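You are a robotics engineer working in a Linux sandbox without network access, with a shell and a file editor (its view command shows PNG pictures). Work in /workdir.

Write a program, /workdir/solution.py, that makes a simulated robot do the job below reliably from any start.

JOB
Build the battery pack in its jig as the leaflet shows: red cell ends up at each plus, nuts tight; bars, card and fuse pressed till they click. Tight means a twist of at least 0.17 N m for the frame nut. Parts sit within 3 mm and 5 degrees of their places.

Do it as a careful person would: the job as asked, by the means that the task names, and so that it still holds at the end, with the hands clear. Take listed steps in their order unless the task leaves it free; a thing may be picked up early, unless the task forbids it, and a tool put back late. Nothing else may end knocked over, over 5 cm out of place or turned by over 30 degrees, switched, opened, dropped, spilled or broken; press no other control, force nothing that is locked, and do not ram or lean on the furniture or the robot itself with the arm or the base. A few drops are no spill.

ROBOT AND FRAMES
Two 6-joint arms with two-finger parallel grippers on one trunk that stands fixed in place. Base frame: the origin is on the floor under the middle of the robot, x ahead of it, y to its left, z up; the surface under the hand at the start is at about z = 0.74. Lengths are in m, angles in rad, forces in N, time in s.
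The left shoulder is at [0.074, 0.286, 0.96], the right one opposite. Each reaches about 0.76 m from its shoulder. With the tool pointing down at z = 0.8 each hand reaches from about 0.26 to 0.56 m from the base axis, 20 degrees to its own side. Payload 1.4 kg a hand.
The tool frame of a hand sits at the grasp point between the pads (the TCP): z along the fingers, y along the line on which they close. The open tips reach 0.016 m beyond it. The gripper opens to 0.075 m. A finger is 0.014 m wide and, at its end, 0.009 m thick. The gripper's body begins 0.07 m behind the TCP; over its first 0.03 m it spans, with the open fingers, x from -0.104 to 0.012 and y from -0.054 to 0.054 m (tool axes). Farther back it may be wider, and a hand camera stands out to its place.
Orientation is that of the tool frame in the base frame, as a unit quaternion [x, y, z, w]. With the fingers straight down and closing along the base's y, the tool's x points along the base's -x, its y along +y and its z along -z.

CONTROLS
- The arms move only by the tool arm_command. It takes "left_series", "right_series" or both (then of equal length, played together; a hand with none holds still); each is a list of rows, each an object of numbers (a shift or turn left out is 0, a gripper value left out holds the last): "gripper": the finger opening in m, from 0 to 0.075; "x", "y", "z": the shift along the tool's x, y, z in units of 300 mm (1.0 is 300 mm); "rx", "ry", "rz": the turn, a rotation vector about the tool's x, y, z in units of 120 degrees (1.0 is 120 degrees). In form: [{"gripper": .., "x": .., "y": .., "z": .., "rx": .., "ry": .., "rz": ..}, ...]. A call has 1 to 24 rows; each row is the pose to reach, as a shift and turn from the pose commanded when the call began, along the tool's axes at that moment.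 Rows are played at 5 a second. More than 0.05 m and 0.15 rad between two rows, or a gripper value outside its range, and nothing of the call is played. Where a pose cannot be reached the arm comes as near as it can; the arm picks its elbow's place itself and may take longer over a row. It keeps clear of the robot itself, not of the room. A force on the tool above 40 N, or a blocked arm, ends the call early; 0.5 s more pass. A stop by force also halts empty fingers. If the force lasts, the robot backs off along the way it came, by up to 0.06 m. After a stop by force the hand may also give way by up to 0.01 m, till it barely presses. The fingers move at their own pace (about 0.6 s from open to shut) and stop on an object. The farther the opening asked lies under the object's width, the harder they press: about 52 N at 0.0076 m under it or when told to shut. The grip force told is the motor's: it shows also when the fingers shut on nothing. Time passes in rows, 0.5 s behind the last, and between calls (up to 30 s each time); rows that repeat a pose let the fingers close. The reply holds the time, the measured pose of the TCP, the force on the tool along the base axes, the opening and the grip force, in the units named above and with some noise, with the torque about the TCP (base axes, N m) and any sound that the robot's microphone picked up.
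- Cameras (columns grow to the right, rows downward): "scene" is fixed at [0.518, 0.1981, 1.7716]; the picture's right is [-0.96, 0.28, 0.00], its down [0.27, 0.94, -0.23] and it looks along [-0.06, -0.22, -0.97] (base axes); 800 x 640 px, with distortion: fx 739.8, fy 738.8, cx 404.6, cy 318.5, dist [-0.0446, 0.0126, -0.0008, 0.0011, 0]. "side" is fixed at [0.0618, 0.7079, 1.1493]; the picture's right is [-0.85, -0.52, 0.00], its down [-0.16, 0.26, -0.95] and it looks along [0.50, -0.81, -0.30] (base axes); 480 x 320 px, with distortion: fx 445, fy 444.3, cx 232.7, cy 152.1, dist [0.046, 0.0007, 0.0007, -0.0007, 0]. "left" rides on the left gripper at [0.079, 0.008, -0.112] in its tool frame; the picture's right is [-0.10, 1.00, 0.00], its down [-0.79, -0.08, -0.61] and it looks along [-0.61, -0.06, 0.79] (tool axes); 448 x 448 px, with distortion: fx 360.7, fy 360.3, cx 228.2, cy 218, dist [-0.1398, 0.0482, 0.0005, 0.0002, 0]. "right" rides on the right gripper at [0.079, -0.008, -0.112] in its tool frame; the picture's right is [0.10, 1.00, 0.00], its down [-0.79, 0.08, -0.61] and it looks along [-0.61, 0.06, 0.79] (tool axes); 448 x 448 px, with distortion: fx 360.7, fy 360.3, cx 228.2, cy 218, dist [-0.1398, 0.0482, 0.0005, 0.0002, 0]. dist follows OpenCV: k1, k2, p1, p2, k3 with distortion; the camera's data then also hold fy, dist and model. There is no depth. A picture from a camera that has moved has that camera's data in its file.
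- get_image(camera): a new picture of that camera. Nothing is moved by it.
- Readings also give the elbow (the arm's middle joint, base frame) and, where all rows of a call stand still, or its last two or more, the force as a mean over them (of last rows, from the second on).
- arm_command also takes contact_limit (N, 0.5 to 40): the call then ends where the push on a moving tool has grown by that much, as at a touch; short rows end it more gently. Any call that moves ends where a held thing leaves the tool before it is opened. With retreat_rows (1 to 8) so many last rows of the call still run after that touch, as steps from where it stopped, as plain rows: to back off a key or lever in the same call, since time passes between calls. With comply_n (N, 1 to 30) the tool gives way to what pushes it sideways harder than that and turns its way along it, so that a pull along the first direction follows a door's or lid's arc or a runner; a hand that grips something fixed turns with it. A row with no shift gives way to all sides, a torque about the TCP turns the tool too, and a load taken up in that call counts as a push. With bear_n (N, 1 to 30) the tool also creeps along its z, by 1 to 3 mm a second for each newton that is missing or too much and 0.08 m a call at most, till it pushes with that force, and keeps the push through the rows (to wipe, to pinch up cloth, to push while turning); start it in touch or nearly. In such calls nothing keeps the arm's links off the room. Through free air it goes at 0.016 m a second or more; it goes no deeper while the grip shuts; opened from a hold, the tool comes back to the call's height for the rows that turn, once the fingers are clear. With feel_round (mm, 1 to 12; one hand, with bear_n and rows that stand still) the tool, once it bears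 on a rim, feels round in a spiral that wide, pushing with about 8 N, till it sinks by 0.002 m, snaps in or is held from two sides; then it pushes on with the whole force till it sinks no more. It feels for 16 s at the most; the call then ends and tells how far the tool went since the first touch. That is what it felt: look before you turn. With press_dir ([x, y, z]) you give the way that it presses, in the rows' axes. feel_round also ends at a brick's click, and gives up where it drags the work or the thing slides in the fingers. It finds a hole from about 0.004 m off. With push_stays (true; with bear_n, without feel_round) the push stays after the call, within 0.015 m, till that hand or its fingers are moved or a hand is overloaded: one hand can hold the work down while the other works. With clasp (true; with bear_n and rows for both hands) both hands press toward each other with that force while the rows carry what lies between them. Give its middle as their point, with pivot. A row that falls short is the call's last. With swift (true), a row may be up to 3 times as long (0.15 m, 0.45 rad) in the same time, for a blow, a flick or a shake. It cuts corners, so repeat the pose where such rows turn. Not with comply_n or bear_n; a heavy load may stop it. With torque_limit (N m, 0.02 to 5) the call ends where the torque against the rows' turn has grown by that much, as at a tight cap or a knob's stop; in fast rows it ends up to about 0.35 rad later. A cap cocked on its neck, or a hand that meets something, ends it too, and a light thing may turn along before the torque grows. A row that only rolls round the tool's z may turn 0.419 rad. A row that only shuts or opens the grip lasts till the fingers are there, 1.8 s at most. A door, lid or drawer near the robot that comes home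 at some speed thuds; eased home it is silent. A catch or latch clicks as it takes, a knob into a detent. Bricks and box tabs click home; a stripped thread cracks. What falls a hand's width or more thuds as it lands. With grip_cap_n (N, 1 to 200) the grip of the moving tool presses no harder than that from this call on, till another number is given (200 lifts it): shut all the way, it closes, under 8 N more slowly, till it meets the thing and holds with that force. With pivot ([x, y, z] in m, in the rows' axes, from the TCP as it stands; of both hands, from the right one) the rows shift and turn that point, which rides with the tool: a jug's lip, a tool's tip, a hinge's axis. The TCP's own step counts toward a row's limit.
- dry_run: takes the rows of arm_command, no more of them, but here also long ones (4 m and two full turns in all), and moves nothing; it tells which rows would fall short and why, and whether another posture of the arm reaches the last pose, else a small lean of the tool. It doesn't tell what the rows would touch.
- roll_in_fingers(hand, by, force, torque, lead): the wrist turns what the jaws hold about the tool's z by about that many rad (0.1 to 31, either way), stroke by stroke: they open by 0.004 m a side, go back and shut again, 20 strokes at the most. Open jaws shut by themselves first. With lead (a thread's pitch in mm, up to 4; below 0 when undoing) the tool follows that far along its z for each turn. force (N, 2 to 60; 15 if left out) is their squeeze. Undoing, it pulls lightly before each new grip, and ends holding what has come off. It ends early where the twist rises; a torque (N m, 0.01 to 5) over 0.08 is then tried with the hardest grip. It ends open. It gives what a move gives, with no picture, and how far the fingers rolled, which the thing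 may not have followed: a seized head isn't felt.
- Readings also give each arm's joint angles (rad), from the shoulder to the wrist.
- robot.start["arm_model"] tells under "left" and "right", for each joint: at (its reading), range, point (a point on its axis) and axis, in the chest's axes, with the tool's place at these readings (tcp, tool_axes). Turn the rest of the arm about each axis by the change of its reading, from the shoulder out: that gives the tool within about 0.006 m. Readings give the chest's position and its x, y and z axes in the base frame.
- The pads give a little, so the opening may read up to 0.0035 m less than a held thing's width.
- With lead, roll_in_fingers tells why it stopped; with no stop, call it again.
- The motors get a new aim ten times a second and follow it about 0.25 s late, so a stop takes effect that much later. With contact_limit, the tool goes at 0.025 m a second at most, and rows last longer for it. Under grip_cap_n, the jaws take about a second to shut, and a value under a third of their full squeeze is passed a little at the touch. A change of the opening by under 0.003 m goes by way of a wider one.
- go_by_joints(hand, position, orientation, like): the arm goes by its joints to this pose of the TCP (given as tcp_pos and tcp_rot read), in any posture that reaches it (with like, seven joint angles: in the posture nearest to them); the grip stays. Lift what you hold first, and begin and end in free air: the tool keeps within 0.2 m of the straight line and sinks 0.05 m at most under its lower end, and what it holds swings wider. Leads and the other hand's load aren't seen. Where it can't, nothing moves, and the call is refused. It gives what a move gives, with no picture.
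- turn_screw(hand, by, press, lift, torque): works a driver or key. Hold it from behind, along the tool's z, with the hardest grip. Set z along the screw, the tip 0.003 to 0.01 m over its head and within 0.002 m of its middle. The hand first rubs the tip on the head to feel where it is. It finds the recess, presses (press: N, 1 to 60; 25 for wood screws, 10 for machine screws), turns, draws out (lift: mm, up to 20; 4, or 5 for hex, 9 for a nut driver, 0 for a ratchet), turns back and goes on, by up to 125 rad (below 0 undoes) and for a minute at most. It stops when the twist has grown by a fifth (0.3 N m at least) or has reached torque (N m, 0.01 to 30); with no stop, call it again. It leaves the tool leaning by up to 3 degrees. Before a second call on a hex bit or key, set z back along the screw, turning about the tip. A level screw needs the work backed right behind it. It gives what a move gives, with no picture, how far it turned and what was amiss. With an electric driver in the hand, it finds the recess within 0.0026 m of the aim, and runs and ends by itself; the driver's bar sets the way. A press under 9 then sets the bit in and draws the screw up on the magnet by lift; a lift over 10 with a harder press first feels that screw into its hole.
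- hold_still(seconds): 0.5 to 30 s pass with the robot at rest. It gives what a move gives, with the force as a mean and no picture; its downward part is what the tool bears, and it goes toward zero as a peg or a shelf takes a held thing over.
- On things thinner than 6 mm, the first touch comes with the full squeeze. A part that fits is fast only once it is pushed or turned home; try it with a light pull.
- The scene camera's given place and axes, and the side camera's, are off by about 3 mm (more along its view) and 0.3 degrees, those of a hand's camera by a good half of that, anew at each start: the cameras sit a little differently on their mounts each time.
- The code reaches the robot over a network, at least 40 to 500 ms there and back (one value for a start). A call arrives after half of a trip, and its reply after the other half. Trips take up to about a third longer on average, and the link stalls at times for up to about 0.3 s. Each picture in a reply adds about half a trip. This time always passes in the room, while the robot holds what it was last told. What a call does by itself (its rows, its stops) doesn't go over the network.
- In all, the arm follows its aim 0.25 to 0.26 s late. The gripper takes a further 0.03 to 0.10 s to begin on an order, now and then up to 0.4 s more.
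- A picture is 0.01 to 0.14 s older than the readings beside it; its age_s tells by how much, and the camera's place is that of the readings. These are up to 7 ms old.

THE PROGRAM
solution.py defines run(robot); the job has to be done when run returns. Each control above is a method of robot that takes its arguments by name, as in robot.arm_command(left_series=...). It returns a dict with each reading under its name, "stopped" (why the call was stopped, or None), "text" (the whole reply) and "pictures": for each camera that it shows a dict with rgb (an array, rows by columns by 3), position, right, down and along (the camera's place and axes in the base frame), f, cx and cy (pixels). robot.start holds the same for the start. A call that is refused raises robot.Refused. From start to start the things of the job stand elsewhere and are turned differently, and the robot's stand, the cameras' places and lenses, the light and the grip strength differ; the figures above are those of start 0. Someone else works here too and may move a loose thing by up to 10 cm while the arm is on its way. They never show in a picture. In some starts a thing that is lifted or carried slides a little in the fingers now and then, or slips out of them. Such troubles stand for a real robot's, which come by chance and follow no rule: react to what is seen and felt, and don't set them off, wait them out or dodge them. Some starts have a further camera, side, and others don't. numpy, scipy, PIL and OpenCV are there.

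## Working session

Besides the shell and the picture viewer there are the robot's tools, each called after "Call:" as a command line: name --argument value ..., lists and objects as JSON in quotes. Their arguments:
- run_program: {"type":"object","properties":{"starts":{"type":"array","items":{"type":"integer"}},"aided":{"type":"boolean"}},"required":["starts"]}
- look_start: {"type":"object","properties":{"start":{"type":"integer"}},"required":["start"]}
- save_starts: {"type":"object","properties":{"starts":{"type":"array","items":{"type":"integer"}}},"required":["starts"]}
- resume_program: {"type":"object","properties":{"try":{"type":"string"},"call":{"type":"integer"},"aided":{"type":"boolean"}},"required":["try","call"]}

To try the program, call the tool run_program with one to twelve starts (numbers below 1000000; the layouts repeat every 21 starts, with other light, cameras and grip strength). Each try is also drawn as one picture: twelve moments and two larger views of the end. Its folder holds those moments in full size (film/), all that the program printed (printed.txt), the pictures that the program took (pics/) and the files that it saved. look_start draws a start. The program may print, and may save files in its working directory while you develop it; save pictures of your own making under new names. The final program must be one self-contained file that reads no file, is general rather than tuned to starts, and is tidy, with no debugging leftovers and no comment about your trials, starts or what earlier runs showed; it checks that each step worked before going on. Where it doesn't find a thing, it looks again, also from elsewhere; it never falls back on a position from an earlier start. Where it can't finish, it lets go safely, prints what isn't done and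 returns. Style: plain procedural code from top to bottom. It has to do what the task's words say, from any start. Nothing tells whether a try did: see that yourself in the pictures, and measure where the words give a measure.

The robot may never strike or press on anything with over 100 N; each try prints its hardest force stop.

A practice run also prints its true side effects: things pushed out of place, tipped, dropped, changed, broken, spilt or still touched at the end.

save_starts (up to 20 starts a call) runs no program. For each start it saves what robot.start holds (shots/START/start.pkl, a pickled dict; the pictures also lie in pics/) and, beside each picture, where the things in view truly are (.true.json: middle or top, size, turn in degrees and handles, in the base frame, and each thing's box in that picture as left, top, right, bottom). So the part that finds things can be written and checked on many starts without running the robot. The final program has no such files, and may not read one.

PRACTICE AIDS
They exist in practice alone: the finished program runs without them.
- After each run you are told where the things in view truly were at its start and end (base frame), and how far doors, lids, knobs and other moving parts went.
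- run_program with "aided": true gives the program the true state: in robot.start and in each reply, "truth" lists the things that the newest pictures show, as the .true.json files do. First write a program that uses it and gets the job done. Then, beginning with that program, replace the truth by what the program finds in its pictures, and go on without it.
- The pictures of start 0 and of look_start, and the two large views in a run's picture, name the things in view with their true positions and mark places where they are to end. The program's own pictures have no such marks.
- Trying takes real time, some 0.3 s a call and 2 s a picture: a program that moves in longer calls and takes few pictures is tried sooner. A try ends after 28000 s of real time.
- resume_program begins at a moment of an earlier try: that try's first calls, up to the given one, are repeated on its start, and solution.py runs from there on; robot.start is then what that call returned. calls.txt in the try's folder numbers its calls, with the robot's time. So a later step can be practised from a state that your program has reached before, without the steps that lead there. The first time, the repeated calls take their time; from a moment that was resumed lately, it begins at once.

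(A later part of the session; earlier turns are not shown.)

```bash
cd /workdir; cat src/j_skills.py
```

```text
# ---------------------------------------------------------------- handling a part

JOLTED = np.array([1, 1, 1.5, 0.03, 0.03, 0.02])
# Where to aim, try by try, across and along the holder.
AIMS = np.array([(0, 0), (-1.3, 0), (1.3, 0), (0, 1.2), (0, -1.2), (-2.6, 0), (2.6, 0), (-1.3, 1.2), (1.3, -1.2),
                 (-1.3, -1.2), (1.3, 1.2), (-4, 0), (4, 0), (0, 0)])
# The parts that are lowered again and again till they go in; the others feel for their way.
# A slanted hand slides ahead as it touches, so the thin ones are aimed a little short.
PECKS = {"plus cell": AIMS[[0, 0, 1, 2, 3, 4]], "minus cell": AIMS[[0, 0, 1, 2, 3, 4]],
         "card": AIMS - (0.7, 0), "fuse": AIMS - (0.7, 0)}
# The path on which the holder is slid over the jig's rim.
ZIGZAG = np.c_[6 * np.sin(np.arange(1, 25) * np.pi / 4), np.minimum(7, 10 * np.sin(np.arange(1, 25) * np.pi / 24)), np.zeros(24)]
NUT_GAP = 40
# The squeeze (N) and the twist (N m) with which a nut is run down, and with which it is tightened.
RUNNING, TIGHTENING = (15, 0.11), (36, 0.26)
ROCKING = np.outer([0] * 8 + [3, 6, 6, 3, 0, -3, -6, -6, -3, 0, 0], (1, 0, 0))


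def look_at(arm, thing, doubt):
    loosen(thing, doubt)
    return look(arm)


def approach(arm, thing, tool, gap):
    """Brings a hand over a pose on a part, and makes sure that the part is still there."""
    before = where(thing)
    travel(arm, raised(before @ tool, HOVER), gap)
    shot = look_at(arm, thing, NUDGED * (1 if thing.parent is world.table else 0.2))
    if thing.not_at and thing.parent is world.table:
        # A part that went astray may lie in another way than it seemed to from afar.
        search(shot, thing, RESTS[thing.kind], 1.05)
    if thing.found and thing.seen is False:
        lose(thing)
    shift = offset(before, where(thing))
    if not thing.found or length(shift[:3]) > 10 or length(shift[3:]) > 0.25:
        raise Trouble(f"the {thing.kind} is not where it was")
    servo(arm, raised(where(thing) @ tool, 20), 2.5, 0.03)
    look(arm)


def lift(arm, height=HOVER):
    check_move(arm, go(arm, raised(where(arm), height), 15))


def pull_out(arm, holder):
    """Draws a part gently out of the pack, and lets go of it if the pack would come along."""
    thing, goal = arm.held, raised(arm.read, 7)
    for _ in range(5):
        if not play(arm, between(arm.read, goal, 0.7), contact_limit=3)["stopped"] or goal[2, 3] - arm.read[2, 3] < 2.5:
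            return
    leave_on(arm, holder)
    set_fingers(arm, thing.width + 2 * SLACK)
    for seat in world.seats:
        seat.presses = 0
    raise Trouble(f"the {thing.kind} is stuck in the pack")


def pick(leg):
    arm, thing, wider = leg.arm, leg.thing, np.array([8, 4, 0])
    costs = crowding(np.array([where(thing) @ leg.grip] * 3), leg.width + wider, room_around(thing))
    gap = leg.width + 2 * SLACK + wider[np.minimum(costs, 9).argmin()]
    approach(arm, thing, leg.grip, gap)
    servo(arm, where(thing) @ leg.grip, 0.8)
    miss = offset(where(thing) @ leg.grip, where(arm)) * (1, 0, 1, 0, 1, 0)
    set_fingers(arm, 0)
    if abs(arm.gap + 1.5 - leg.width) > 3.5 or arm.gap < 1:
        set_fingers(arm, gap)
        lose(thing)
        raise Trouble(f"the fingers missed the {thing.kind}")
    base = thing.parent
    aside, roll = (0.15, 0.01 + leg.roll / 2) if leg.width > 7 else (1, 0.06)
    lean = 0.012 if base is world.table and not thing.not_at else 0.025
    settle(thing, arm, np.linalg.inv(moved(leg.grip, miss)), [0.5, aside, 0.5, roll, lean, 0.01], PADS)
    arm.held, thing.width, thing.not_at = thing, leg.width, []
    if base.kind == "holder":
        pull_out(arm, base)
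    lift(arm)


def hand_over(arm, spot, height, aim=(0, 0)):
    """The pose of a hand that holds its part so high over a spot."""
    return pose((*where(spot.base)[:2, :2] @ aim, height)) @ where(spot.base) @ spot.held @ np.linalg.inv(arm.held.local)


def line_up(arm, spot, aim, rim):
    """Brings the held part to just over the rim of its spot, going by the hand's camera."""
    thing = arm.held
    if spot.base.kind == "holder":
        loosen(spot.base, IN_PLAY)
    look(arm)
    if not np.isfinite(strain(arm, hand_over(arm, spot, spot.short), 0.4)) or not thing.seen:
        raise Trouble(f"the {thing.kind} has shifted too far in the fingers")
    servo(arm, hand_over(arm, spot, rim + 5, aim), 1.5)
    look(arm)
    servo(arm, hand_over(arm, spot, rim + 2.5, aim), 0.6, 0.008, 5)


def standing_out(thing, spot):
    """How high the part's highest-riding end stands above its place."""
    corners = np.vstack(thing.shape.corners) * (not is_round(thing.kind))
    return (apply(where(thing), corners) - apply(pose_of(spot), corners))[:, 2].max()


def is_in(thing, spot, height):
    return standing_out(thing, spot) < height and length(where(thing)[:2, 3] - pose_of(spot)[:2, 3]) < 4.5


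def feel_way(arm, spot):
    """Slides the held part about on the rim of its spot, with a light push, till it drops in."""
    if arm.held.kind != "holder":
        bear_down(arm, 8, feel_round=4)
        return
    for _ in range(3):
        if standing_out(arm.held, spot) > 3.2:
            back = offset(where(arm.held), pose_of(spot))[:3] * (1, 1, 0)
            shifts = np.sign(back[1]) * ZIGZAG + np.minimum(np.linspace(0, 4, 24), 1)[:, None] * back
            bear_down(arm, 4, shifts @ pose_of(spot)[:3, :3].T)


def sink_in(arm, spot):
    """Lowers the held part into a spot, and aims anew where it stays on the rim."""
    thing, clicks, rim = arm.held, world.clicks, spot.depth + bool(spot.short)
    # A cell's foot can be seen only while it is above its neighbours, and a long part may have tipped.
    high = thing.kind.endswith(("cell", "holder", "frame")) and np.isfinite(strain(arm, hand_over(arm, spot, 70)))
    entry = 70 if high else spot.depth + 20
    travel(arm, hand_over(arm, spot, entry))
    for aim in PECKS.get(thing.kind, AIMS[:5]):
        line_up(arm, spot, aim, rim)
        lower(arm, standing_out(thing, spot) + (2 if thing.kind == "holder" else 0.5) - spot.short)
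        if standing_out(thing, spot) > spot.rest and thing.kind not in PECKS:
            feel_way(arm, spot)
        look(arm)
        if is_in(thing, spot, spot.rest) or world.clicks > clicks:
            return
        rim = np.clip(standing_out(thing, spot) - 1, rim, spot.depth + 4)
        lift(arm, (entry if thing.kind.endswith("cell") else rim + 9) - standing_out(thing, spot))
    raise Trouble(f"the {thing.kind} does not go into its place")


def leave_on(arm, base):
    thing, arm.held = arm.held, None
    settle(thing, base, np.linalg.inv(where(base)) @ where(thing), JOLTED)


def note_seated(thing, spot, height=0):
    settle(thing, spot.base, raised(spot.local, height), JOLTED * (1, 1, 1 + height / 2, 1, 2, 1))


def let_go(arm, spot, clicked=False):
    thing = arm.held
    ease_off(arm)
    leave_on(arm, spot.base)
    if spot.base is world.table:
        settle(thing, spot.base, spot.local, NUDGED)
    elif clicked or thing.kind in LEANS:
        note_seated(thing, spot, 0 if clicked or spot.base.kind in FIXED else 2)
    set_fingers(arm, thing.width + 2 * SLACK)
    unsettle(arm)
    lift(arm, 25)
    look(arm)


def put_down(arm, spot):
    if spot.depth:
        sink_in(arm, spot)
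    else:
        travel(arm, hand_over(arm, spot, 20))
        look(arm)
        servo(arm, hand_over(arm, spot, 5), 2.5)
        lower(arm, 6)
    let_go(arm, spot)


def stroke(arm, nut, angles, squeeze, twist):
    """Grips a nut, turns it clockwise through these angles and lets go. Tells what stopped the turn."""
    axis, start = pose(where(nut)[:3, 3]), where(arm)
    path = [axis @ pose((0, 0, -0.3 * angle), (0, 0, -angle)) @ np.linalg.inv(axis) @ start for angle in angles]
    reply = play(arm, [arm.read] + [reading_for(arm, tool) for tool in path], 0, grip_cap_n=squeeze, torque_limit=twist)
    play(arm, [arm.read], NUT_GAP, grip_cap_n=200)
    unsettle(arm)
    return reply["stopped"] or ""


def swing(arm, nut, spot, yaws, end):
    """Turns an open hand round a nut to one of these yaws, and looks at it."""
    tools = round_nut(nut, yaws)
    now = (tools[:, :3, 0] @ where(arm)[:3, 0]).argmax()
    steps = np.linspace(now, end, abs(end - now) // 2 + 2).round().astype(int)
    check_move(arm, play(arm, [reading_for(arm, tools[k]) for k in steps[1:]], swift=True))
    loosen(spot.base, 3 * IN_PLAY)
    height = np.clip(nut.local[2, 3] - spot.local[2, 3], 0, spot.rest)
    settle(nut, spot.base, raised(spot.local, height), [0.3, 0.3, 0.8, 0.005, 0.005, 0])
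    look(arm)


def tighten(nut, spot):
    """Runs down a nut that sits on its post with a light grip, and then tightens it slowly with a firm one."""
    arm, yaws = plan_strokes(nut)
    entry = strain(arm, raised(round_nut(nut, yaws), HOVER)).argmin()
    approach(arm, nut, np.linalg.inv(where(nut)) @ round_nut(nut, yaws)[entry], NUT_GAP)
    servo(arm, round_nut(nut, yaws)[entry], 1.5)
    for end in len(yaws) - 1, len(yaws) // 2, 0:
        swing(arm, nut, spot, yaws, end)
    down = tight = False
    for _ in range(450 // len(yaws)):
        if tight or nut.misses:
            break
        servo(arm, round_nut(nut, yaws)[0], 1.2, 0.02, 2)
        stop = stroke(arm, nut, 0.02 * np.arange(1, 24), *TIGHTENING) if down else stroke(arm, nut, yaws[0] - yaws[1:], *RUNNING)
        swing(arm, nut, spot, yaws, 0)
        tight = down and ("torque" in stop or "twist" in stop) and is_in(nut, spot, 3)
        down = bool(stop) or not down and is_in(nut, spot, 0)
    swing(arm, nut, spot, yaws, entry)
    lift(arm)
    return tight


def thumb(thing, spot):
    """Presses on a part with the shut fingers, and rocks it across the holder."""
    arm, tool = plan_press(thing)
    approach(arm, thing, tool, 0)
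    servo(arm, raised(where(thing) @ tool, 3), 0.7)
    clicks = world.clicks
    lower(arm, 8)
    if world.clicks == clicks:
        bear_down(arm, 25, ROCKING @ where(thing)[:3, :3].T)
    if world.clicks > clicks:
        note_seated(thing, spot)
    lift(arm, 25)
    look_at(arm, thing, JOLTED * (world.clicks <= clicks))


def install(arm, seat, spot):
    """Puts the held part in its seat."""
    thing, clicks = arm.held, world.clicks
    sink_in(arm, spot)
    if seat.clicks and world.clicks == clicks and not spot.short:
        bear_down(arm, 20, feel_round=3)
    seat.part, seat.spot, seat.presses = thing, spot, 0
    let_go(arm, spot, world.clicks > clicks)


def has_clicked(seat):
    return seat.clicks and world.clicks > sum(other.clicks for other in world.seats if other.done)


def is_waiting(seat):
    """Tells if a part sits in its seat, and has only to be made fast. A nut is never taken off again."""
    thing = seat.part
    return bool(thing) and (has_clicked(seat) or thing.found and is_in(thing, seat.spot, seat.rest)
                            and (seat.presses < 4 or thing.kind == "nut"))


def fasten(seat):
    """Screws or presses home the part that sits in a seat. If a click is still missing, a part
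    that went in before it may have come loose, so those are pressed again too."""
    thing = seat.part
    seat.presses += 1

    def is_home():
        return has_clicked(seat) if seat.clicks else thing.seen is not False and is_in(thing, seat.spot, 2.5)

    if thing.kind != "nut" and not is_home():
        thumb(thing, seat.spot)
    for other in world.seats if seat.presses == 3 and is_in(thing, seat.spot, 1.5) else []:
        if other.done and other.clicks and not is_home():
            thumb(other.part, other.spot)
    if thing.kind == "nut" and not tighten(thing, seat.spot) or not is_home():
        raise Trouble(f"the {thing.kind} is not fast in its place")
    settle(thing, seat.spot.base, seat.spot.local, [1, 1, 0.3, 0.005, 0.005, 0.005])
    seat.done = thing.found = True


def drag(thing):
    """Slides a part that no grasp can take to where there is more room and reach."""
    way = plan_drag(thing)
    if way is None:
        lose(thing)
        raise Trouble(f"the {thing.kind} cannot be reached")
    arm = way.arm
    approach(arm, thing, way.tool, 0)
    servo(arm, raised(where(thing) @ way.tool, 3 * way.pressed), 1.2)
    start = where(arm)
    if way.pressed:
        lower(arm, 8)
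        bear_down(arm, 6, np.linspace(0, 1, 24)[:, None] * (reading_for(arm, pose(way.shift) @ where(arm)) - arm.read)[:3, 3])
    else:
        go(arm, pose(way.shift) @ start, 5, contact_limit=12)
        go(arm, pose(-5 * way.shift / length(way.shift)) @ where(arm))
    went = (where(arm) - start)[:3, 3] * (1, 1, 0)
    settle(thing, world.table, np.linalg.inv(where(world.table)) @ pose(went) @ where(thing), 2 * NUDGED)
    lift(arm, 25)
    shot = look(arm)
    if where(thing)[2, 2] < 0.85 or not thing.seen:
        thing.seen = None
        search_all(shot, [thing], None, [1.05])


def note_trouble(trouble):
    print(trouble)
    for arm in world.arms:
        arm.failures.append(where(arm))


def clear_hands():
    """After a trouble: sets down what a hand still holds, and takes the hands up."""
    for arm in world.arms:
        for _ in range(2):
            if arm.held and has_hold(arm):
                try:
                    lift(arm, 25)
                    put_down(arm, spare_spot(arm))
                except world.faults as trouble:
                    note_trouble(trouble)
        if arm.held:
            thing = arm.held
            if has_hold(arm):
                go(arm, raised(where(arm), table_level() - where(arm)[2, 3]), 3, contact_limit=5)
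            leave_on(arm, world.table)
            lose(thing)
            set_fingers(arm, thing.width + 2 * SLACK)
        if where(arm)[2, 3] < table_level() + 130:
            go(arm, raised(where(arm), HOVER), 15)


def advance(seat):
    """Takes the next step toward filling a seat."""
    if is_waiting(seat):
        fasten(seat)
        return
    survey()
    things = [thing for thing in known() if thing.kind == seat.kind and is_loose(thing)]
    if is_waiting(seat):
        return
    if not things:
        raise Trouble(f"no {seat.kind} is to be seen")
    leg = choose_leg(things, seat) or plan_fetch(things[0])
    if leg is None:
        drag(things[0])
        return
    pick(leg)
    if leg.spot is None:
        look(leg.arm)
        put_down(leg.arm, spare_spot(leg.arm))
    elif leg.spot.base.kind == seat.base:
        install(leg.arm, seat, leg.spot)
    else:
        put_down(leg.arm, leg.spot)


def attempt(step, *arguments):
    """Runs a step, and frees the hands if it goes wrong."""
    try:
        step(*arguments)
    except world.faults as trouble:
        note_trouble(trouble)
        clear_hands()


def fill_seats():
    """Fills the seats in their order, as far as that works."""
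    while not all(seat.done for seat in world.seats):
        seat = next(seat for seat in world.seats if not seat.done)
        if seat.tries == 18:
            return
        seat.tries += 1
        attempt(advance, seat)


def run(robot):
    try:
        set_up(robot)
        attempt(get_bearings)
        fill_seats()
        for arm in 2 * world.arms:
            attempt(park, arm)
    except world.faults as trouble:
        print(trouble)
    left = [seat.kind for seat in world.seats if not seat.done]
    print("Not done: " + ", ".join(left) if left else "The battery pack is built.")
```

```bash
cd /workdir; cat src/f_plan.py src/h_seats.py
```

```text
# ---------------------------------------------------------------- grasps

PAD = 9
PADS = (0, 0, PAD)
HOVER = 40
SLACK = 3
CHEST_FRONT, CHEST_TOP = 164, 872
BAR_GRIPS = [(0, 16, (0, -8, 8), (15, 12, 17.5)), (1, 40, (0, -3.5, 3.5), (15, 11, 5))]
CELL_GRIP = (0, 18, (0, -2, 2), (57, 50, 33, 12))
# For each kind: the axis that the fingers close along, the width there, and where the pads
# may lie along the other level axis and along z, the best first. Thin parts are held poorly by their faces.
GRIPS = {
    "holder": [(0, 56.5, (0, -15, 15, -30, 30, -50, 50), (11, 14))],
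    "frame": [(0, 30.5, (0, -20, 20, -45, 45, -70, 70, -100, 100), (9, 11.5))],
    "plus cell": [CELL_GRIP],
    "minus cell": [CELL_GRIP],
    "nut": [(0, 23, (0,), (11, 13, 4.5))],
    "blue bar": BAR_GRIPS,
    "yellow bar": [(0, 16, (0, -12, 12, -28, 28), (15, 12, 17.5))],
    "red bar": BAR_GRIPS,
    "card": [(1, 60, (0, -3, 3, -6, 6, -7, 7), (30, 34, 24)), (0, 6, (0,), (34, 37))],
    "fuse": [(1, 29, (0, -3, 3, -5.2, 5.2, -7.6, 7.6, -9.3, 9.3), (22, 26)), (0, 7.7, (0,), (26, 29))],
}


@cache
def symmetries(kind):
    """The turns about a part's z that leave it the same."""
    count = 24 if is_round(kind) else 2 if kind.endswith(("bar", "fuse")) else 1
    return np.array([pose(turn=(0, 0, 2 * np.pi * k / count)) for k in range(count)])


def hand_skin():
    """Points over a hand that grips nothing, and opens by SLACK a side: x, y, z, the way they
    move as it opens, and how much room they need (0 to 2)."""
    rows = []
    fingers = [(lattice(x, (-0.5 * side, (thick + SLACK) * side), z), side, piece // 2)
               for side in BOTH for piece, (x, thick, z) in enumerate(FINGER_BLOCKS)]
    for block, side, need in fingers + [(block, 0, 2) for block in BODY]:
        sizes = [length(block[-1] - block[-1 - step]) for step in (4, 2, 1)]
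        shares = lattice(*[np.linspace(0, 1, int(size / (6.5, 11, 18)[need]) + 2) for size in sizes])
        shares = shares[((shares == 0) | (shares == 1)).any(1)]
        points = np.where(lattice((0, 1), (0, 1), (0, 1)), shares[:, None], 1 - shares[:, None]).prod(2) @ block
        rows += [(*point, side, need) for point in points]
    return np.array(rows, np.float32)


SKIN = hand_skin()
PAD_FACE = lattice(evenly(-7, 7, 1), [0], evenly(2, TIP, 1))
# The corners of a hand that come nearest to the table.
OUTPOSTS = np.float32([(-7, 0, TIP), (7, 0, TIP), (-31, 0, 5), (-49, 0, -11), (-104, 0, -46.5), (88, 0, -104), (102, 0, -123)])


def hand_points(tools, widths):
    tools = np.float32(tools)
    opening = np.float32(widths)[:, None] / 2 * tools[:, :3, 1]
    return SKIN[:, :3] @ tools[:, :3, :3].transpose(0, 2, 1) + tools[:, None, :3, 3] + opening[:, None] * SKIN[:, 3, None]


@cache
def grips_of(kind):
    """All the poses of a hand on a part, with their widths and how poorly they hold."""
    rows = []
    for rank, (axis, width, alongs, heights) in enumerate(GRIPS[kind]):
        for sign in BOTH if len(symmetries(kind)) == 1 else (1,):
            closing = sign * np.eye(3)[axis]
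            upright = pose_of_axes([np.cross(closing, (0, 0, -1)), closing, (0, 0, -1)], 0)
            for angle, along, height in lattice(np.arange(0, 360, 5) * DEG, alongs, heights):
                pads = pose(along * np.eye(3)[1 - axis] + (0, 0, height), closing * angle) @ upright
                cost = (40 if width < 10 else 2 * rank) + 3 * abs(along) / max(max(alongs), 10) + abs(height - heights[0]) / 8
                rows.append((pads @ pose((0, 0, -PAD)), width, cost))
    tools, widths, costs = map(np.array, zip(*rows))
    solids = shape_of(kind).solids
    body = hand_points(tools, widths)[:, SKIN[:, 3] == 0].reshape(-1, 3)
    free = ~np.any([is_inside(solid, body, 8).reshape(len(tools), -1).any(1) for solid in solids], 0)
    touch = np.array([is_inside(solids[0], apply(tool, PAD_FACE), 0).mean() for tool in tools])
    free &= touch > [0.22 * touch[widths == width].max() for width in widths]
    return Record(tools=tools[free], widths=widths[free], costs=np.float32(costs[free]))


def room_around(*left_out):
    """Height maps of everything but these parts, each with a wider margin than the one before."""
    things = [thing for thing in known(*left_out) if thing.parent.kind != "arm"]
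    heights = np.maximum(height_map(things), world.strangers)
    heights[:world.top.any(1).argmax() - 4] -= 50
    return np.array([cv2.dilate(heights, cv2.getStructuringElement(cv2.MORPH_ELLIPSE, (2 * cells + 1,) * 2)) + above
                     for cells, above in ((0, 0.8), (1, 0.8), (2, 1.5), (4, 6), (8, 14))])


def crowding(tools, widths, room):
    """A cost for how near the hand comes to things at each pose; infinite where it would touch them."""
    costs, need = np.zeros(len(tools)), np.int32(SKIN[:, 4])
    for start in range(0, len(tools), 100):
        batch = slice(start, start + 100)
        points = hand_points(tools[batch], widths[batch])
        rows, columns = map_cells(points)
        cells = np.ravel_multi_index((need, rows, columns), room.shape)
        for level, cost in ((2, 0.7), (1, 4), (0, np.inf)):
            costs[batch][(room[level:].ravel()[cells] > points[..., 2] - float(table_level())).any(1)] = cost
    return costs


def body_room(reads):
    """How far ahead of the robot's base axis the hand stays, where it is lower than the chest's top."""
    corners = np.c_[np.vstack(BODY), np.ones(8 * len(BODY))].T
    return (reads[..., 0, :] @ corners + 3 * np.maximum(reads[..., 2, :] @ corners - CHEST_TOP, 0)).min(-1)


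def strain(arm, tools, caution=1.0):
    """A cost for how near its limits and the robot's chest the arm is at each pose; infinite beyond them."""
    joints = joints_to_reach(arm, tools)
    slack = np.minimum(joints - arm.limits[0], arm.limits[1] - joints).min(-1)
    elbow = arm.bends[2] + arm.signs[2] * (joints[..., 2] - arm.at[2])
    room = body_room(tool_at(arm, joints)) - CHEST_FRONT
    cost = 4 * np.exp(-slack / 0.15) + 3 * np.exp((0.42 - elbow) / 0.22) + np.maximum(20 - room, 0) / 3
    return np.where((slack > 0.07 * caution - 0.045) & (elbow > 0.17 + 0.25 * caution) & (room > 10 * caution - 4), cost, np.inf)


def effort(arm, tools, lift):
    """The strain at each pose and above it, with a cost for being like one at which a step went wrong."""
    costs = np.maximum(strain(arm, tools), strain(arm, raised(tools, lift)))
    for failed in arm.failures:
        near = length(tools[:, :2, 3] - failed[:2, 3]) < 25
        costs += 5 * (near & ((tools[:, :3, :3] * failed[:3, :3]).sum((1, 2)) > 2.97))
    return costs


# ---------------------------------------------------------------- planning a part's way

# What it costs to take a part anew, to put it in leaning, and to go on from a stand in the rack.
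REGRASP, LEANING, STANDING = 7, 7, 22
# How a thin part may lean as it goes into a slot, which leaves the hand more room.
LEANS = {"card": (0, -0.23, 0.23), "fuse": (0, -0.28, 0.28)}
STROKE_STEP = 0.14


def station(thing, place, room, lift=HOVER):
    """A place of a part, with the cost of each way to hold it there (by arm, equal turn and grip)."""
    tools = (place @ symmetries(thing.kind))[:, None] @ thing.grips.tools
    pitch = np.arctan2(-tools[..., 2, 0], -tools[..., 2, 2])
    use = (np.abs(tools[..., 2, 1]) < 0.3) & (pitch > -42 * DEG) & (pitch < 72 * DEG)
    corners = OUTPOSTS @ tools[use][:, :3, :3].transpose(0, 2, 1) + tools[use][:, None, :3, 3]
    use[use] = (room[0][map_cells(corners)] < corners[..., 2] - table_level()).all(1)
    costs = np.full((len(world.arms), *use.shape), np.inf, np.float32)
    for row, arm in zip(costs, world.arms):
        row[use] = effort(arm, tools[use], lift)
    return Record(place=place, costs=costs + np.float32((pitch / DEG - 10) / 30) ** 2, checked=False, toll=np.inf)


def station_at(thing, spot, room, toll=np.inf):
    """The station of a spot; a way may end there at this toll."""
    stop = station(thing, raised(where(spot.base) @ spot.held, spot.short), room, spot.depth + 20 if spot.depth else HOVER)
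    stop.spot, stop.toll = spot, toll
    return stop


def check_room(thing, stop, room):
    """Adds to a station's costs how near the hand comes to other things."""
    turns, grips = np.nonzero(np.isfinite(stop.costs).any(0))
    tools = stop.place @ symmetries(thing.kind)[turns] @ thing.grips.tools[grips]
    stop.costs[:, turns, grips] += crowding(tools, thing.grips.widths[grips], room)
    stop.checked = True
    return stop


def is_as_usual(thing):
    """Tells if a part stands upright or lies in its usual way."""
    usual = resting(thing.shape, RESTS[thing.kind][0])[2, :3]
    return where(thing)[2, 2] > 0.8 or (where(thing) @ symmetries(thing.kind))[:, 2, :3].dot(usual).max() > 0.8


def free_spots(thing, turn, room):
    """The spots on the table where a part that is turned so may be put down for a new grasp."""
    spots = []
    taken = (room[3] > 7) | (cv2.erode(world.top, np.ones((15, 15), np.uint8)) == 0)
    rest = resting(thing.shape, turn)
    corners = apply(rest, np.vstack(thing.shape.corners))
    sole = lattice(*[evenly(low - 6, high + 6, 6) for low, high in zip(corners.min(0)[:2], corners.max(0)[:2])], [0])
    centres = lattice(np.arange(260, 620, 20), np.arange(-400, 401, 20), [table_level()])
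    for yaw in np.arange(0, 2 * np.pi / (len(symmetries(thing.kind)) if rest[2, 2] > 0.9 else 1) - 0.01, 15 * DEG):
        spin = pose(turn=(0, 0, yaw))
        free = centres[~taken[map_cells(centres[:, None] + apply(spin, sole))].any(1)]
        while len(free):
            spots.append(spot_on(world.table, np.linalg.inv(where(world.table)) @ pose(free[0]) @ spin @ rest))
            free = free[length(free - free[0]) > (50 if is_round(thing.kind) and rest[2, 2] > 0.9 else 70)]
    return spots


def stands_for(thing):
    """The spots in the card's slot of its rack, where a thin part stands upright for a new grasp."""
    if thing.kind not in LEANS:
        return []
    depth = {"card": 12.6, "fuse": 11}[thing.kind]
    return [spot_on(first("card rack"), pose((-25, 0, 16.9 - depth), (0, 0, yaw)), depth, 8, lean)
            for yaw in (0, np.pi)[:3 - len(symmetries(thing.kind))] for lean in LEANS[thing.kind]]


def best_way(thing, start, stops):
    """The cheapest way from station to station: its cost and its legs as (to, arm, grip)."""
    costs, tolls = np.array([stop.costs.min(1) for stop in stops]), np.float32([stop.toll for stop in stops])
    onward, holding = tolls, []
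    for _ in range(4 if np.isinf(tolls).any() else 1):
        table = costs + onward[:, None, None]
        holding.append((table.min(0) + thing.grips.costs, table.argmin(0)))
        onward = np.where(np.isinf(tolls), (costs + holding[-1][0]).min((1, 2)) + REGRASP, tolls)
    legs, total = [], (start.costs.min(1) + holding[-1][0]).min()
    while np.isinf(start.toll) and np.isfinite(total):
        value, following = holding.pop()
        arm, grip = np.unravel_index((start.costs.min(1) + value).argmin(), value.shape)
        start = stops[following[arm, grip]]
        legs.append((start, arm, grip))
    return total, legs


def turned(spot, turn):
    return Record(**vars(spot) | {"local": spot.local @ turn, "held": spot.held @ turn})


def plan(thing, seat, by_table):
    """The first leg of a part's best way to its seat, or None."""
    thing.grips, room = grips_of(thing.kind), room_around(thing)
    start = check_room(thing, station(thing, where(thing), room), room)
    stops = [station_at(thing, spot_on(first(seat.base), seat.local, seat.depth, seat.depth - 1.3 if lean else seat.rest, lean),
                        room, LEANING * bool(lean)) for lean in LEANS.get(thing.kind, [0])]
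    if by_table:
        turns = RESTS[thing.kind][:1 if is_as_usual(thing) else 2]
        stops += [station_at(thing, spot, room) for turn in turns for spot in free_spots(thing, turn, room)]
        stops += [station_at(thing, spot, room, STANDING) for spot in stands_for(thing) if where(thing)[2, 2] < 0.8]
    cost, legs = best_way(thing, start, stops)
    while [check_room(thing, stop, room) for stop, _, _ in legs if not stop.checked]:
        cost, legs = best_way(thing, start, stops)
    if not legs:
        return None
    stop, arm, grip = legs[0]
    begin, end = (symmetries(thing.kind)[there.costs[arm, :, grip].argmin()] for there in (start, stop))
    return Record(cost=cost, thing=thing, arm=world.arms[arm], grip=begin @ thing.grips.tools[grip],
                  width=thing.grips.widths[grip], roll=0, spot=turned(stop.spot, end @ begin.T), legs=legs)


def choose_leg(things, seat):
    """The best next move toward a seat of any of these parts; the wider searches are made only where needed."""
    legs = []
    for by_table, enough in ((False, 11), (True, np.inf)):
        legs += filter(None, (plan(thing, seat, by_table) for thing in things))
        if any(leg.cost < enough for leg in legs):
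            return min(legs, key=lambda leg: leg.cost)
    return None


def plan_fetch(thing):
    """A grasp with the hand rolled outward, for a part that is too far off for a square one; or None."""
    room, grips = room_around(thing), grips_of(thing.kind)
    for roll in 0.12, 0.22, 0.32:
        rolled = [pose(PADS, (sign * roll, 0, 0)) @ pose((0, 0, -PAD)) for sign in BOTH]
        ways = np.array([equal @ grips.tools @ turn for equal in symmetries(thing.kind) for turn in rolled]).reshape(-1, 4, 4)
        tools, widths = where(thing) @ ways, np.resize(grips.widths, len(ways)) + 10 * roll
        costs = np.array([effort(arm, tools, HOVER) for arm in world.arms]) + np.resize(grips.costs, len(ways))
        costs[:, tools[:, 2, 2] > -0.5] = np.inf
        usable = np.isfinite(costs).any(0)
        costs[:, usable] += crowding(tools[usable], widths[usable], room)
        arm, way = np.unravel_index(costs.argmin(), costs.shape)
        if np.isfinite(costs[arm, way]):
            return Record(thing=thing, arm=world.arms[arm], grip=ways[way], width=widths[way], roll=roll, spot=None)
    return None


def spare_spot(arm):
    """Where a hand can put down what it holds: in one of its ways of resting, or else just as it is held."""
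    thing, room = arm.held, room_around()
    as_held = [offset(np.eye(4), pointing_down((0, 0, 0), 0, pitch) @ thing.local)[3:] / DEG for pitch in (0, 0.4, 0.8)]
    for turns in RESTS[thing.kind], as_held:
        spots = stands_for(thing) + [spot for turn in turns for spot in free_spots(thing, turn, room)]
        spots = [turned(spot, equal) for spot in spots for equal in symmetries(thing.kind)]
        places = np.array([raised(where(spot.base) @ spot.held, spot.short) for spot in spots])
        tools = places @ np.linalg.inv(thing.local)
        costs = effort(arm, tools, HOVER) + length(tools[:, :3, 3] - where(arm)[:3, 3]) / 200 + 3 * (tools - places)[:, 2, 2]
        for index in np.argsort(costs)[:min(np.isfinite(costs).sum(), 300)]:
            if np.isfinite(crowding(tools[[index]], [thing.width], room)[0]):
                return spots[index]
    raise Trouble(f"there is no room to put the {thing.kind} down")


def ways_onto(thing, room):
    """Poses of a shut hand with its tips on top of a part, and their costs for each arm."""
    body = apply(where(thing), thing.shape.corners[0])
    top = np.r_[body[body[:, 2] > body[:, 2].max() - 3].mean(0)[:2], body[:, 2].max()]
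    angles = lattice(np.arange(-180, 180, 10), np.arange(-20, 65, 10))
    tools = np.array([pointing_down(top, yaw, pitch) @ pose((-7 * np.sign(pitch), 0, -TIP)) for yaw, pitch in angles * DEG])
    near = crowding(raised(tools, 1), np.zeros(len(tools)), room) + (angles[:, 1] / 15) ** 2
    return tools, np.array([near + effort(arm, tools, HOVER) for arm in world.arms])


def plan_press(thing):
    """The arm that presses on a part, and its pose on it."""
    tools, costs = ways_onto(thing, room_around(thing))
    arm, way = np.unravel_index(costs.argmin(), costs.shape)
    if np.isinf(costs[arm, way]):
        raise Trouble(f"the {thing.kind} cannot be pressed")
    return world.arms[arm], np.linalg.inv(where(thing)) @ tools[way]


def round_nut(nut, yaws):
    """The poses of a hand that has a nut between its pads, at these yaws."""
    return np.array([pointing_down(where(nut)[:3, 3] + (0, 0, 11 + PAD), yaw) for yaw in yaws])


def plan_strokes(nut):
    """The arm that can turn a nut farthest in one stroke, and the yaws along that stroke."""
    yaws = np.arange(0, -10, -STROKE_STEP)
    tools = round_nut(nut, yaws)
    costs = np.array([strain(arm, tools) for arm in world.arms])
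    for count in (23, 19, 15, 11, 7):
        worst = np.lib.stride_tricks.sliding_window_view(costs, count, 1).max(-1)
        arm, begin = np.unravel_index(worst.argmin(), worst.shape)
        if worst[arm, begin] < 2.5 + 25 / count:
            return world.arms[arm], yaws[begin:][:count]
    raise Trouble("the nut cannot be turned")


def shifts_to_grip(thing, room):
    """The straight shifts on the table that bring a part nearer to a place where it can be gripped, the best first."""
    place, points = where(thing), thing.shape.edges[::4, :3]
    sole = apply(place, points - 3 * np.sign(points - thing.shape.middle))
    across = np.arange(-340, 341, 20)
    shifts = lattice(np.arange(-160, 81, 20), across, [0])
    ends = map_cells(sole + shifts[:, None])
    free = ((room[2][ends] < 3) & (cv2.erode(world.top, np.ones((21, 21), np.uint8))[ends] > 0)).all(1)
    costs = np.full(len(shifts), 1e3, np.float32)
    for k in np.flatnonzero(free):
        grip = check_room(thing, station(thing, pose(shifts[k]) @ place, room), room).costs.min()
        costs[k] = min(grip + max(sole[:, 0].mean() + shifts[k, 0] - 480, 0) / 15, 1e3)
    for _ in range(40):
        onward = cv2.erode(costs.reshape(-1, len(across)), cv2.getStructuringElement(cv2.MORPH_CROSS, (3, 3)))
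        costs[free] = np.minimum(costs, onward.ravel() + 2)[free]
    costs += length(shifts) / 60
    ways = [k for k in np.argsort(costs) if costs[k] < 1e3 and 15 < length(shifts[k]) < 130
            and room[0][map_cells(sole + np.linspace(0.15, 1, 20)[:, None, None] * shifts[k])].max() < 3]
    return [shifts[k] for k in ways if costs[k] < costs[ways[0]] + 5]


def shifts_to_topple(thing):
    """The shifts of its top that tip a long part from its side onto its underside, or from its head onto a side."""
    across, _, up = (where(thing)[:3, :3].T * (1, 1, 0))
    return [-15 * up * length(up)] if length(up) > 0.5 else [15 * across, -15 * across]


def ways_behind(thing, shift, room):
    """Poses of a shut hand that stands with its side square behind a low part, and their costs for each arm."""
    way, middle = shift / length(shift), apply(where(thing), thing.shape.middle)
    squarest = max(np.vstack([where(thing)[:3, :3].T, -where(thing)[:3, :3].T]) * (1, 1, 0), key=way.dot)
    askew, way = squarest @ way < 0.94, squarest / length(squarest)
    back = middle + way * (((apply(where(thing), np.vstack(thing.shape.corners)) - middle) @ way).min() - 15)
    tools, near = [], []
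    for side, pitch, aside in lattice(BOTH, np.arange(-20, 65, 10) * DEG, (0, -3, 3, -6, 6, -9, 9)):
        above_tip = (middle[2] - table_level() - 3 - 7 * abs(np.sin(pitch))) / np.cos(pitch)
        tools.append(pointing_down(back + aside * np.cross(way, (0, 0, 1)), np.arctan2(way[1], way[0]) + side * np.pi / 2, pitch)
                     @ pose((0, 0, above_tip - TIP)))
        near.append((pitch / (25 * DEG)) ** 2 + abs(aside) / 2)
    tools = np.array(tools)
    near += crowding(tools, np.zeros(len(tools)), room) + (np.inf if askew else 0)
    return tools, np.array([near + effort(arm, tools, HOVER) for arm in world.arms])


def plan_drag(thing):
    """How a part is slid or tipped over: pushed from behind if there is room, else pressed from above. Or None."""
    room = room_around(thing)
    if height_map([thing]).max() > 45:
        return None
    onto = ways_onto(thing, room)
    toppled = where(thing)[2, 2] < 0.85 and thing.kind.endswith(("bar", "frame"))
    shifts = shifts_to_topple(thing) if toppled else shifts_to_grip(thing, room)[:12]
    for pressed, shift in product((True,) if toppled else (False, True), shifts):
        tools, costs = onto if pressed else ways_behind(thing, shift, room)
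        usable = np.isfinite(costs).any(0)
        if usable.any():
            tools = tools[usable]
            near = [crowding(pose(share * shift) @ tools, np.zeros(len(tools)), room) for share in np.linspace(0.1, 1, 7)]
            total = costs[:, usable] + np.max(near, 0) + [strain(arm, pose(shift) @ tools) for arm in world.arms]
            arm, way = np.unravel_index(total.argmin(), total.shape)
            if np.isfinite(total[arm, way]):
                return Record(arm=world.arms[arm], tool=np.linalg.inv(where(thing)) @ tools[way], pressed=pressed,
                              shift=shift * (1 + 8 / length(shift)))
    return None

# ---------------------------------------------------------------- the leaflet

def seat(kind, base, at, depth, rest, clicks=False):
    """Where a part goes on another one, how far it sinks into it on the way, and by how much at the
    most it stands out when it has found its way in."""
    return Record(kind=kind, base=base, local=pose(at), depth=depth, rest=rest, clicks=clicks, part=None, tries=0, done=False)


def leaflet_steps():
    cells = [seat(kind, "holder", (ROW, POCKETS[i], 4.5), 13.2, 4)
             for kind, pockets in (("plus cell", (0, 1, 4, 5)), ("minus cell", (2, 3, 6, 7))) for i in pockets]
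    return [seat("holder", "jig", (0, 0, 11.2), 6.8, 4.7), *cells,
            seat("frame", "holder", (ROW, 0, 61.6), 26.4, 3.5),
            *[seat("nut", "holder", (ROW, y, 74.1), 13.9, 10) for y in POSTS],
            *[seat(kind, "holder", (ROW, y, 70.7), 3.9, 3, True)
              for kind, y in (("blue bar", -67.2), ("yellow bar", 0), ("red bar", 67.2))],
            seat("card", "holder", (-18.7, -35, 5), 12.7, 9, True),
            seat("fuse", "holder", (-18.7, 50.1, 6.7), 11, 9, True)]


def spot_on(base, local, depth=0, rest=0, lean=0):
    """A place for a part. One that is held leaning there is let go a little short of it."""
    held = local @ pose((0, 0, 3), (0, lean, 0)) @ pose((0, 0, -3))
    return Record(base=base, local=local, depth=depth, rest=rest, held=held, short=4 * bool(lean))


def pose_of(spot):
    return where(spot.base) @ spot.local
```

```bash
cd /workdir; cat src/g_move.py src/i_look.py
```

```text
# ---------------------------------------------------------------- moving

ROW_UNITS = np.repeat([300, 120 * DEG], 3)
STIFFNESS = 1000 * np.array([400, 400, 400, 20, 18, 9])  # of the joints, in N mm a rad


def call(control, **arguments):
    """Calls the robot, and keeps count of the catches that have been heard to take and not to let go."""
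    reply = getattr(world.robot, control)(**arguments)
    heard = reply["text"].partition("heard:")[2].split("\n")[0]
    world.clicks += heard.count("snap") + heard.count("click") - heard.count("pop")
    return reply


def command(**arguments):
    """Moves the arms and takes in their readings."""
    reply = call("arm_command", **arguments)
    for arm in world.arms:
        note_pose(arm, read_pose(reply, arm.name))
        arm.gap = 1000 * reply[arm.name + "_finger_gap"]
        arm.force, arm.moment = np.array(reply[arm.name + "_wrist_force"]), 1000 * np.array(reply[arm.name + "_moment"])
    return reply


def rows_for(origin, readings):
    """The rows that lead through these poses; the turn may grow beyond half a circle."""
    steps = np.array([offset(origin, reading) for reading in readings])
    for before, turn in zip(steps[:, 3:], steps[1:, 3:]):
        if length(turn - before) > np.pi:
            turn *= 1 - 2 * np.pi / length(turn)
    return [dict(zip(("x", "y", "z", "rx", "ry", "rz"), map(float, step / ROW_UNITS))) for step in steps]


def play(arm, readings, gap=None, told=None, **options):
    """Moves a hand through poses that are given as the robot reads them. A hand under load is not
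    where it was last told to be."""
    origins = [arm.read if told is None else told, *readings]
    for start in range(0, len(readings), 24):
        rows = rows_for(origins[start], readings[start:start + 24])
        if gap is not None:
            rows[0]["gripper"] = float(np.clip(gap, 0, 75)) / 1000
        reply = command(**{arm.name + "_series": rows}, **options)
        if reply["stopped"] or "out of reach" in reply["text"]:
            break
    return reply


def between(start, end, step=35.0, turn=0.12):
    """Poses in a straight line after start and up to end."""
    motion = offset(start, end)
    count = int(max(length(motion[:3]) / step, length(motion[3:]) / turn)) + 1
    return [moved(start, motion * (k + 1) / count) for k in range(count)]


def go(arm, target, step=35.0, gap=None, **options):
    """Moves a hand straight to where it truly is at the target."""
    goal = reading_for(arm, target)
    return play(arm, between(arm.read, goal, step) + [goal], gap, **options)


def has_hold(arm):
    return arm.gap > max(arm.held.width - 5, 1)


def check_hold(arm):
    if arm.held and not has_hold(arm):
        raise Trouble(f"the {arm.held.kind} slipped out of the fingers")


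def check_move(arm, reply):
    check_hold(arm)
    if reply["stopped"]:
        raise Trouble(f"the {arm.name} arm was stopped: {reply['stopped']}")


def servo(arm, target, within, turn=0.012, tries=4):
    """Corrects a hand till its grasp point, or the foot of what it holds, is at the target.
    The joints stick a little, so the wrist is left alone once it is near enough."""
    point = arm.held.local[:3, 3] if arm.held else np.zeros(3)
    for _ in range(tries):
        shift = apply(target, point) - apply(where(arm), point)
        if length(shift) > 80:
            break
        if length(offset(where(arm), target)[3:]) > turn or length(shift) > 6:
            goal = reading_for(arm, target)
        elif length(shift * (1, 1, 0.6)) > within:
            joints = joints_for(arm, arm.read)
            motions = motions_at(arm, joints)[:, :3]
            joints[:3] += np.linalg.solve(motions[:3] + np.cross(motions[3:].T, apply(arm.read, point)).T, shift)
            goal = tool_at(arm, joints)
        else:
            break
        check_move(arm, play(arm, between(arm.read, goal, 10) + [goal]))
        if length(arm.force) > 12:
            break
    if length(apply(target, point) - apply(where(arm), point)) > within + 4 or length(arm.force) > 12:
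        raise Trouble(f"the {arm.name} hand is held up")


def spaced(arm, joints, step, turn):
    """Read poses along a path of joint angles, as far apart as a row may be."""
    poses = tool_at(arm, joints)
    motions = np.array([offset(a, b) for a, b in zip(poses, poses[1:])])
    rows = np.r_[0, np.cumsum(np.maximum(length(motions[:, :3]) / step, length(motions[:, 3:]) / turn))]
    shares = np.linspace(0, 1, int(rows[-1]) + 3)[1:]
    marks = rows[-1] * np.minimum(shares * 1.1, 0.5 + shares / 2)
    return tool_at(arm, np.transpose([np.interp(marks, rows, angle) for angle in joints.T]))


def park_pose(arm):
    return pointing_down((200, arm.side * 520, 980), arm.side * 50 * DEG)


def path_depth(arm, joints, room):
    """How deep the hand and its load come into the room that other things need."""
    reads = tool_at(arm, joints)
    tools = np.array([locate_hand(arm, read)[0] for read in reads])
    points = hand_points(tools, np.full(len(tools), max(arm.gap, 30)))
    if arm.held:
        # A long load may tip in the fingers.
        load = np.array([apply(tool @ arm.held.local, arm.held.shape.edges[::3, :3]) for tool in tools])
        load[..., 2] -= 0.25 * np.maximum(length((load - tools[:, None, :3, 3])[..., :2]) - 30, 0)
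        points = np.hstack([points, load])
    body = min(*body_room(reads[[0, -1]]), 180) - body_room(reads).min()
    return max((room[map_cells(points)] + table_level() - points[..., 2]).max(), body - 3)


def route(arm, target):
    """Joint angles that lead up, over everything and down to the target, by the lowest clear way."""
    start, room = where(arm), room_around()[-1]
    ends = [joints_for(arm, arm.read), joints_to_reach(arm, target)]
    drawn_in = joints_for(arm, pointing_down((330, arm.side * 300, 940)))
    shares, ways = np.linspace(0, 1, 41)[:, None], []
    for lift, pull in sorted(lattice(np.arange(0, 141, 20), (0, 0.3, 0.6, 1)), key=lambda way: way @ (1, 150)):
        level = min(start[2, 3], target[2, 3]) + lift
        up, down = (joints_to_reach(arm, np.array([raised(end, share * max(0, level - end[2, 3])) for share in shares[::4, 0]]))
                    for end in (start, target))
        over = up[-1] + shares * (down[-1] - up[-1])
        over[:, 1:5] += pull * np.sin(np.pi * shares) * (drawn_in - over)[:, 1:5]
        up, over, down = (np.clip(part, *(arm.limits + [[0.02], [-0.02]])) for part in (up, over, down))
        ways.append((path_depth(arm, over, room), np.vstack([ends[0], up[1:-1], over, down[-2:0:-1], ends[1]])))
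        if ways[-1][0] <= 0:
            break
    return min(ways, key=lambda way: way[0])[1]


def sweep(arm, joints, gap=None):
    check_move(arm, play(arm, spaced(arm, joints, *((28, 0.11) if arm.held else (40, 0.125))), gap))


def park(arm):
    if length(where(arm)[:3, 3] - park_pose(arm)[:3, 3]) > 100:
        sweep(arm, route(arm, park_pose(arm)))


def travel(arm, target, gap=None):
    """Takes a hand to a pose in free air, with the other one out of the way."""
    for other in world.arms:
        if other is not arm:
            park(other)
    for _ in range(3):
        sweep(arm, route(arm, target), gap)
        if length(offset(where(arm), target)[:3]) < 35:
            return
    raise Trouble(f"the {arm.name} hand does not get there")


def set_fingers(arm, gap):
    return play(arm, [arm.read] * 3, gap)


def lower(arm, depth):
    """Sinks a hand slowly till it touches, or by this much. Friction in the joints can pass for a
    touch, so it tries on till the hand sinks no more."""
    floor = where(arm)[2, 3] - depth
    for attempt in range(10):
        height = where(arm)[2, 3]
        goal = reading_for(arm, raised(where(arm), floor - height))
        reply = play(arm, between(arm.read, goal, 1.3), contact_limit=7 if attempt and arm.force[2] < 1.5 else 5)
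        check_hold(arm)
        if where(arm)[2, 3] < floor + 1.5 or attempt and height - where(arm)[2, 3] < 0.7 or not reply["stopped"]:
            break


def ease_off(arm):
    """Takes back the push that a hand keeps up. The load on its soft joints tells where it is told to be."""
    for _ in range(4):
        if length(arm.force) > 4:
            joints = joints_for(arm, arm.read)
            torques = np.r_[arm.force, arm.moment + np.cross(arm.read[:3, 3], arm.force)] @ motions_at(arm, joints)
            told = tool_at(arm, joints - 0.6 * torques / STIFFNESS)
            play(arm, between(told, arm.read, 10, 0.06) + [arm.read], told=told)


def bear_down(arm, force, shifts=np.zeros((10, 3)), **options):
    """Presses straight down with this force while the hand goes through these shifts, and eases off."""
    down = [-float(part) for part in where(arm)[2, :3]]
    play(arm, [pose(shift) @ arm.read for shift in shifts], bear_n=force, press_dir=down, **options)
    ease_off(arm)
    unsettle(arm)
    loosen(first("holder"), 2 * IN_PLAY)
    check_hold(arm)

# ---------------------------------------------------------------- looking

NUDGED = np.array([2.5, 2.5, 0.1, 0.002, 0.002, 0.08])
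SLIDES = np.outer([0.05, 0.7, 3], [2, 0.1, 2, 0.004, 0.07, 0.004])
IN_PLAY = np.array([0.5, 0.5, 0.1, 0.001, 0.001, 0.003])


def is_loose(thing):
    return thing.kind not in FIXED and thing.parent.kind != "arm" and not any(seat.done and seat.part is thing for seat in world.seats)


def slide_doubt(shot, thing):
    """How far a held part may have slid: a wider doubt counts only if the part then fits the picture clearly better."""
    before, qualities = world.spread.copy(), []
    for doubt in SLIDES:
        loosen(thing, doubt, PADS)
        result = fit_part(shot, thing)
        qualities.append(result.quality if verdict(result) else 0)
        world.spread = before.copy()
    return SLIDES[np.argmax(np.array(qualities) - (0, 0.1, 0.15))]


def follow(shot, thing):
    """Tracks a part; one that may have moved, and is not seen in its place, is sought a little way round."""
    if thing.parent.kind == "arm":
        loosen(thing, slide_doubt(shot, thing), PADS)
    thing.seen, before = track(shot, thing), world.spread.copy()
    if thing.seen is False and is_loose(thing):
        loosen(thing, 2 * NUDGED)
        thing.seen = bool(track(shot, thing))
        world.spread = world.spread if thing.seen else before


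def lose(thing):
    thing.not_at.append(apply(where(thing), thing.shape.middle))
    thing.found, thing.misses, thing.hunts = False, 0, 0
    for seat in world.seats:
        seat.done &= seat.part is not thing


def look(arm):
    """Takes a picture with a hand's camera, and fits all that it shows."""
    picture = call("get_image", camera=arm.name)["pictures"][arm.name]
    note_pose(arm, camera_pose(picture) @ np.linalg.inv(arm.mount))
    shot = develop(picture, arm.camera)
    if arm.gap > 25 and not arm.held:
        calibrate_camera(shot, arm)
    align(shot)
    for thing in known():
        follow(shot, thing)
        ray = where(arm.camera)[:3, 3] - where(thing)[:3, 3]
        thing.misses = 0 if thing.seen else thing.misses + (thing.seen is False and ray[2] > 0.45 * length(ray))
        if thing.misses > 1 and is_loose(thing):
            lose(thing)
    return shot


def look_from_above():
    return develop(call("get_image", camera="scene")["pictures"]["scene"], world.scene)


def astray(shot):
    """The loose parts that are lost, or that a picture doesn't show in their places."""
    return [thing for thing in world.things if is_loose(thing)
            and (not thing.found or verdict(fit_part(shot, thing)) is False)]


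def search_all(shot, things, ways, qualities):
    """Looks for these parts in so many of their ways of resting; the clearest finds are settled first."""
    for least in qualities:
        for thing in things:
            if not thing.seen:
                search(shot, thing, RESTS[thing.kind][:ways], least)


def hunt():
    """Looks for lost parts with the hands' cameras, first where they were last and then all over the table."""
    lost = [thing for thing in world.things if not thing.found and thing.hunts < 2]
    views = list(lattice((290, 430, 570), np.arange(-420, 421, 140)))
    for thing in lost:
        thing.hunts, thing.seen = thing.hunts + 1, None
    while views and not all(thing.found for thing in lost):
        sought = next(thing for thing in lost if not thing.found)
        homes = homes_of(sought)
        last = sought.not_at[-1] if sought.not_at else where(first(homes[0][0] if homes else "jig"))[:3, 3]
        x, y = views.pop(length(np.array(views) - last[:2]).argmin())
        arm = world.arms[int(y < 0)]
        tool = pointing_down((0.7 * x + 50, y, table_level() + 150), 0, (x - 450) / 10 * DEG)
        if world.top[map_cells(np.array([x, y]))]:
            travel(arm, tool, 75)
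            search_all(look(arm), [thing for thing in lost if not thing.found], None, [1.05])


def survey():
    """Checks the loose parts from above, and finds those that are not where they were."""
    if not astray(look_from_above()):
        return
    for arm in world.arms:
        park(arm)
    shot = look_from_above()
    things = astray(shot)
    for thing in things:
        thing.seen = None
    search_all(shot, things, None, [1.25, 1])
    hunt()
    for arm in world.arms:
        park(arm)
    survey_table(look_from_above())


def set_up(robot):
    """Parks the arms and finds all parts in the scene camera's picture."""
    world.__dict__.update(robot=robot, state=np.zeros(STATES), spread=np.zeros((STATES, STATES)), used=0, nodes=[],
                          top=None, strangers=0, clicks=0, seats=leaflet_steps(),
                          faults=(Trouble, robot.Refused, ValueError, cv2.error))
    world.table = add_node(None, pose((0, 0, 740)), [0, 0, 10, 0, 0, 0])
    world.scene = add_node(None, camera_pose(robot.start["pictures"]["scene"]), [3, 3, 5] + [0.005] * 3, balance=None)
    world.arms = [add_arm("left", 1, robot.start), add_arm("right", -1, robot.start)]
    kinds = [*FIXED, *sorted((seat.kind for seat in world.seats), key=lambda kind: -shape_of(kind).radius)]
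    world.things = [add_node(world.table, np.eye(4), np.zeros(6), kind=kind, shape=shape_of(kind), found=False,
                             seen=None, misses=0, hunts=0, not_at=[]) for kind in kinds]
    for arm in world.arms:
        sweep(arm, np.linspace(joints_for(arm, arm.read), joints_for(arm, park_pose(arm)), 40), 75)
    for _ in range(3):
        if not all(first(kind).found for kind in FIXED):
            find_parts(look_from_above())
    if not first("jig").found:
        hunt()
    if not first("jig").found:
        raise Trouble("the jig is not to be seen")


def find_parts(shot):
    survey_table(shot)
    world.leaflets *= 0
    search_all(shot, [thing for thing in world.things if thing.shape.radius > 60], 1, [0])
    survey_table(shot)
    search_all(shot, world.things, 1, [1.25, 1])
    survey_table(shot)


def get_bearings():
    """Lets each hand look at the table from a few sides, which tells how far off its readings are."""
    x, y, _ = where(first("jig"))[:3, 3]
    for arm in world.arms:
        for ahead, aside, height, yaw, pitch in ((0, 130, 220, -20, 0), (60, 100, 160, -80, 20), (40, 150, 140, 45, 5)):
            at = (min(x, 380) + ahead, y / 2 + arm.side * aside, table_level() + height)
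            travel(arm, pointing_down(at, arm.side * yaw * DEG, pitch * DEG))
            look(arm)
```

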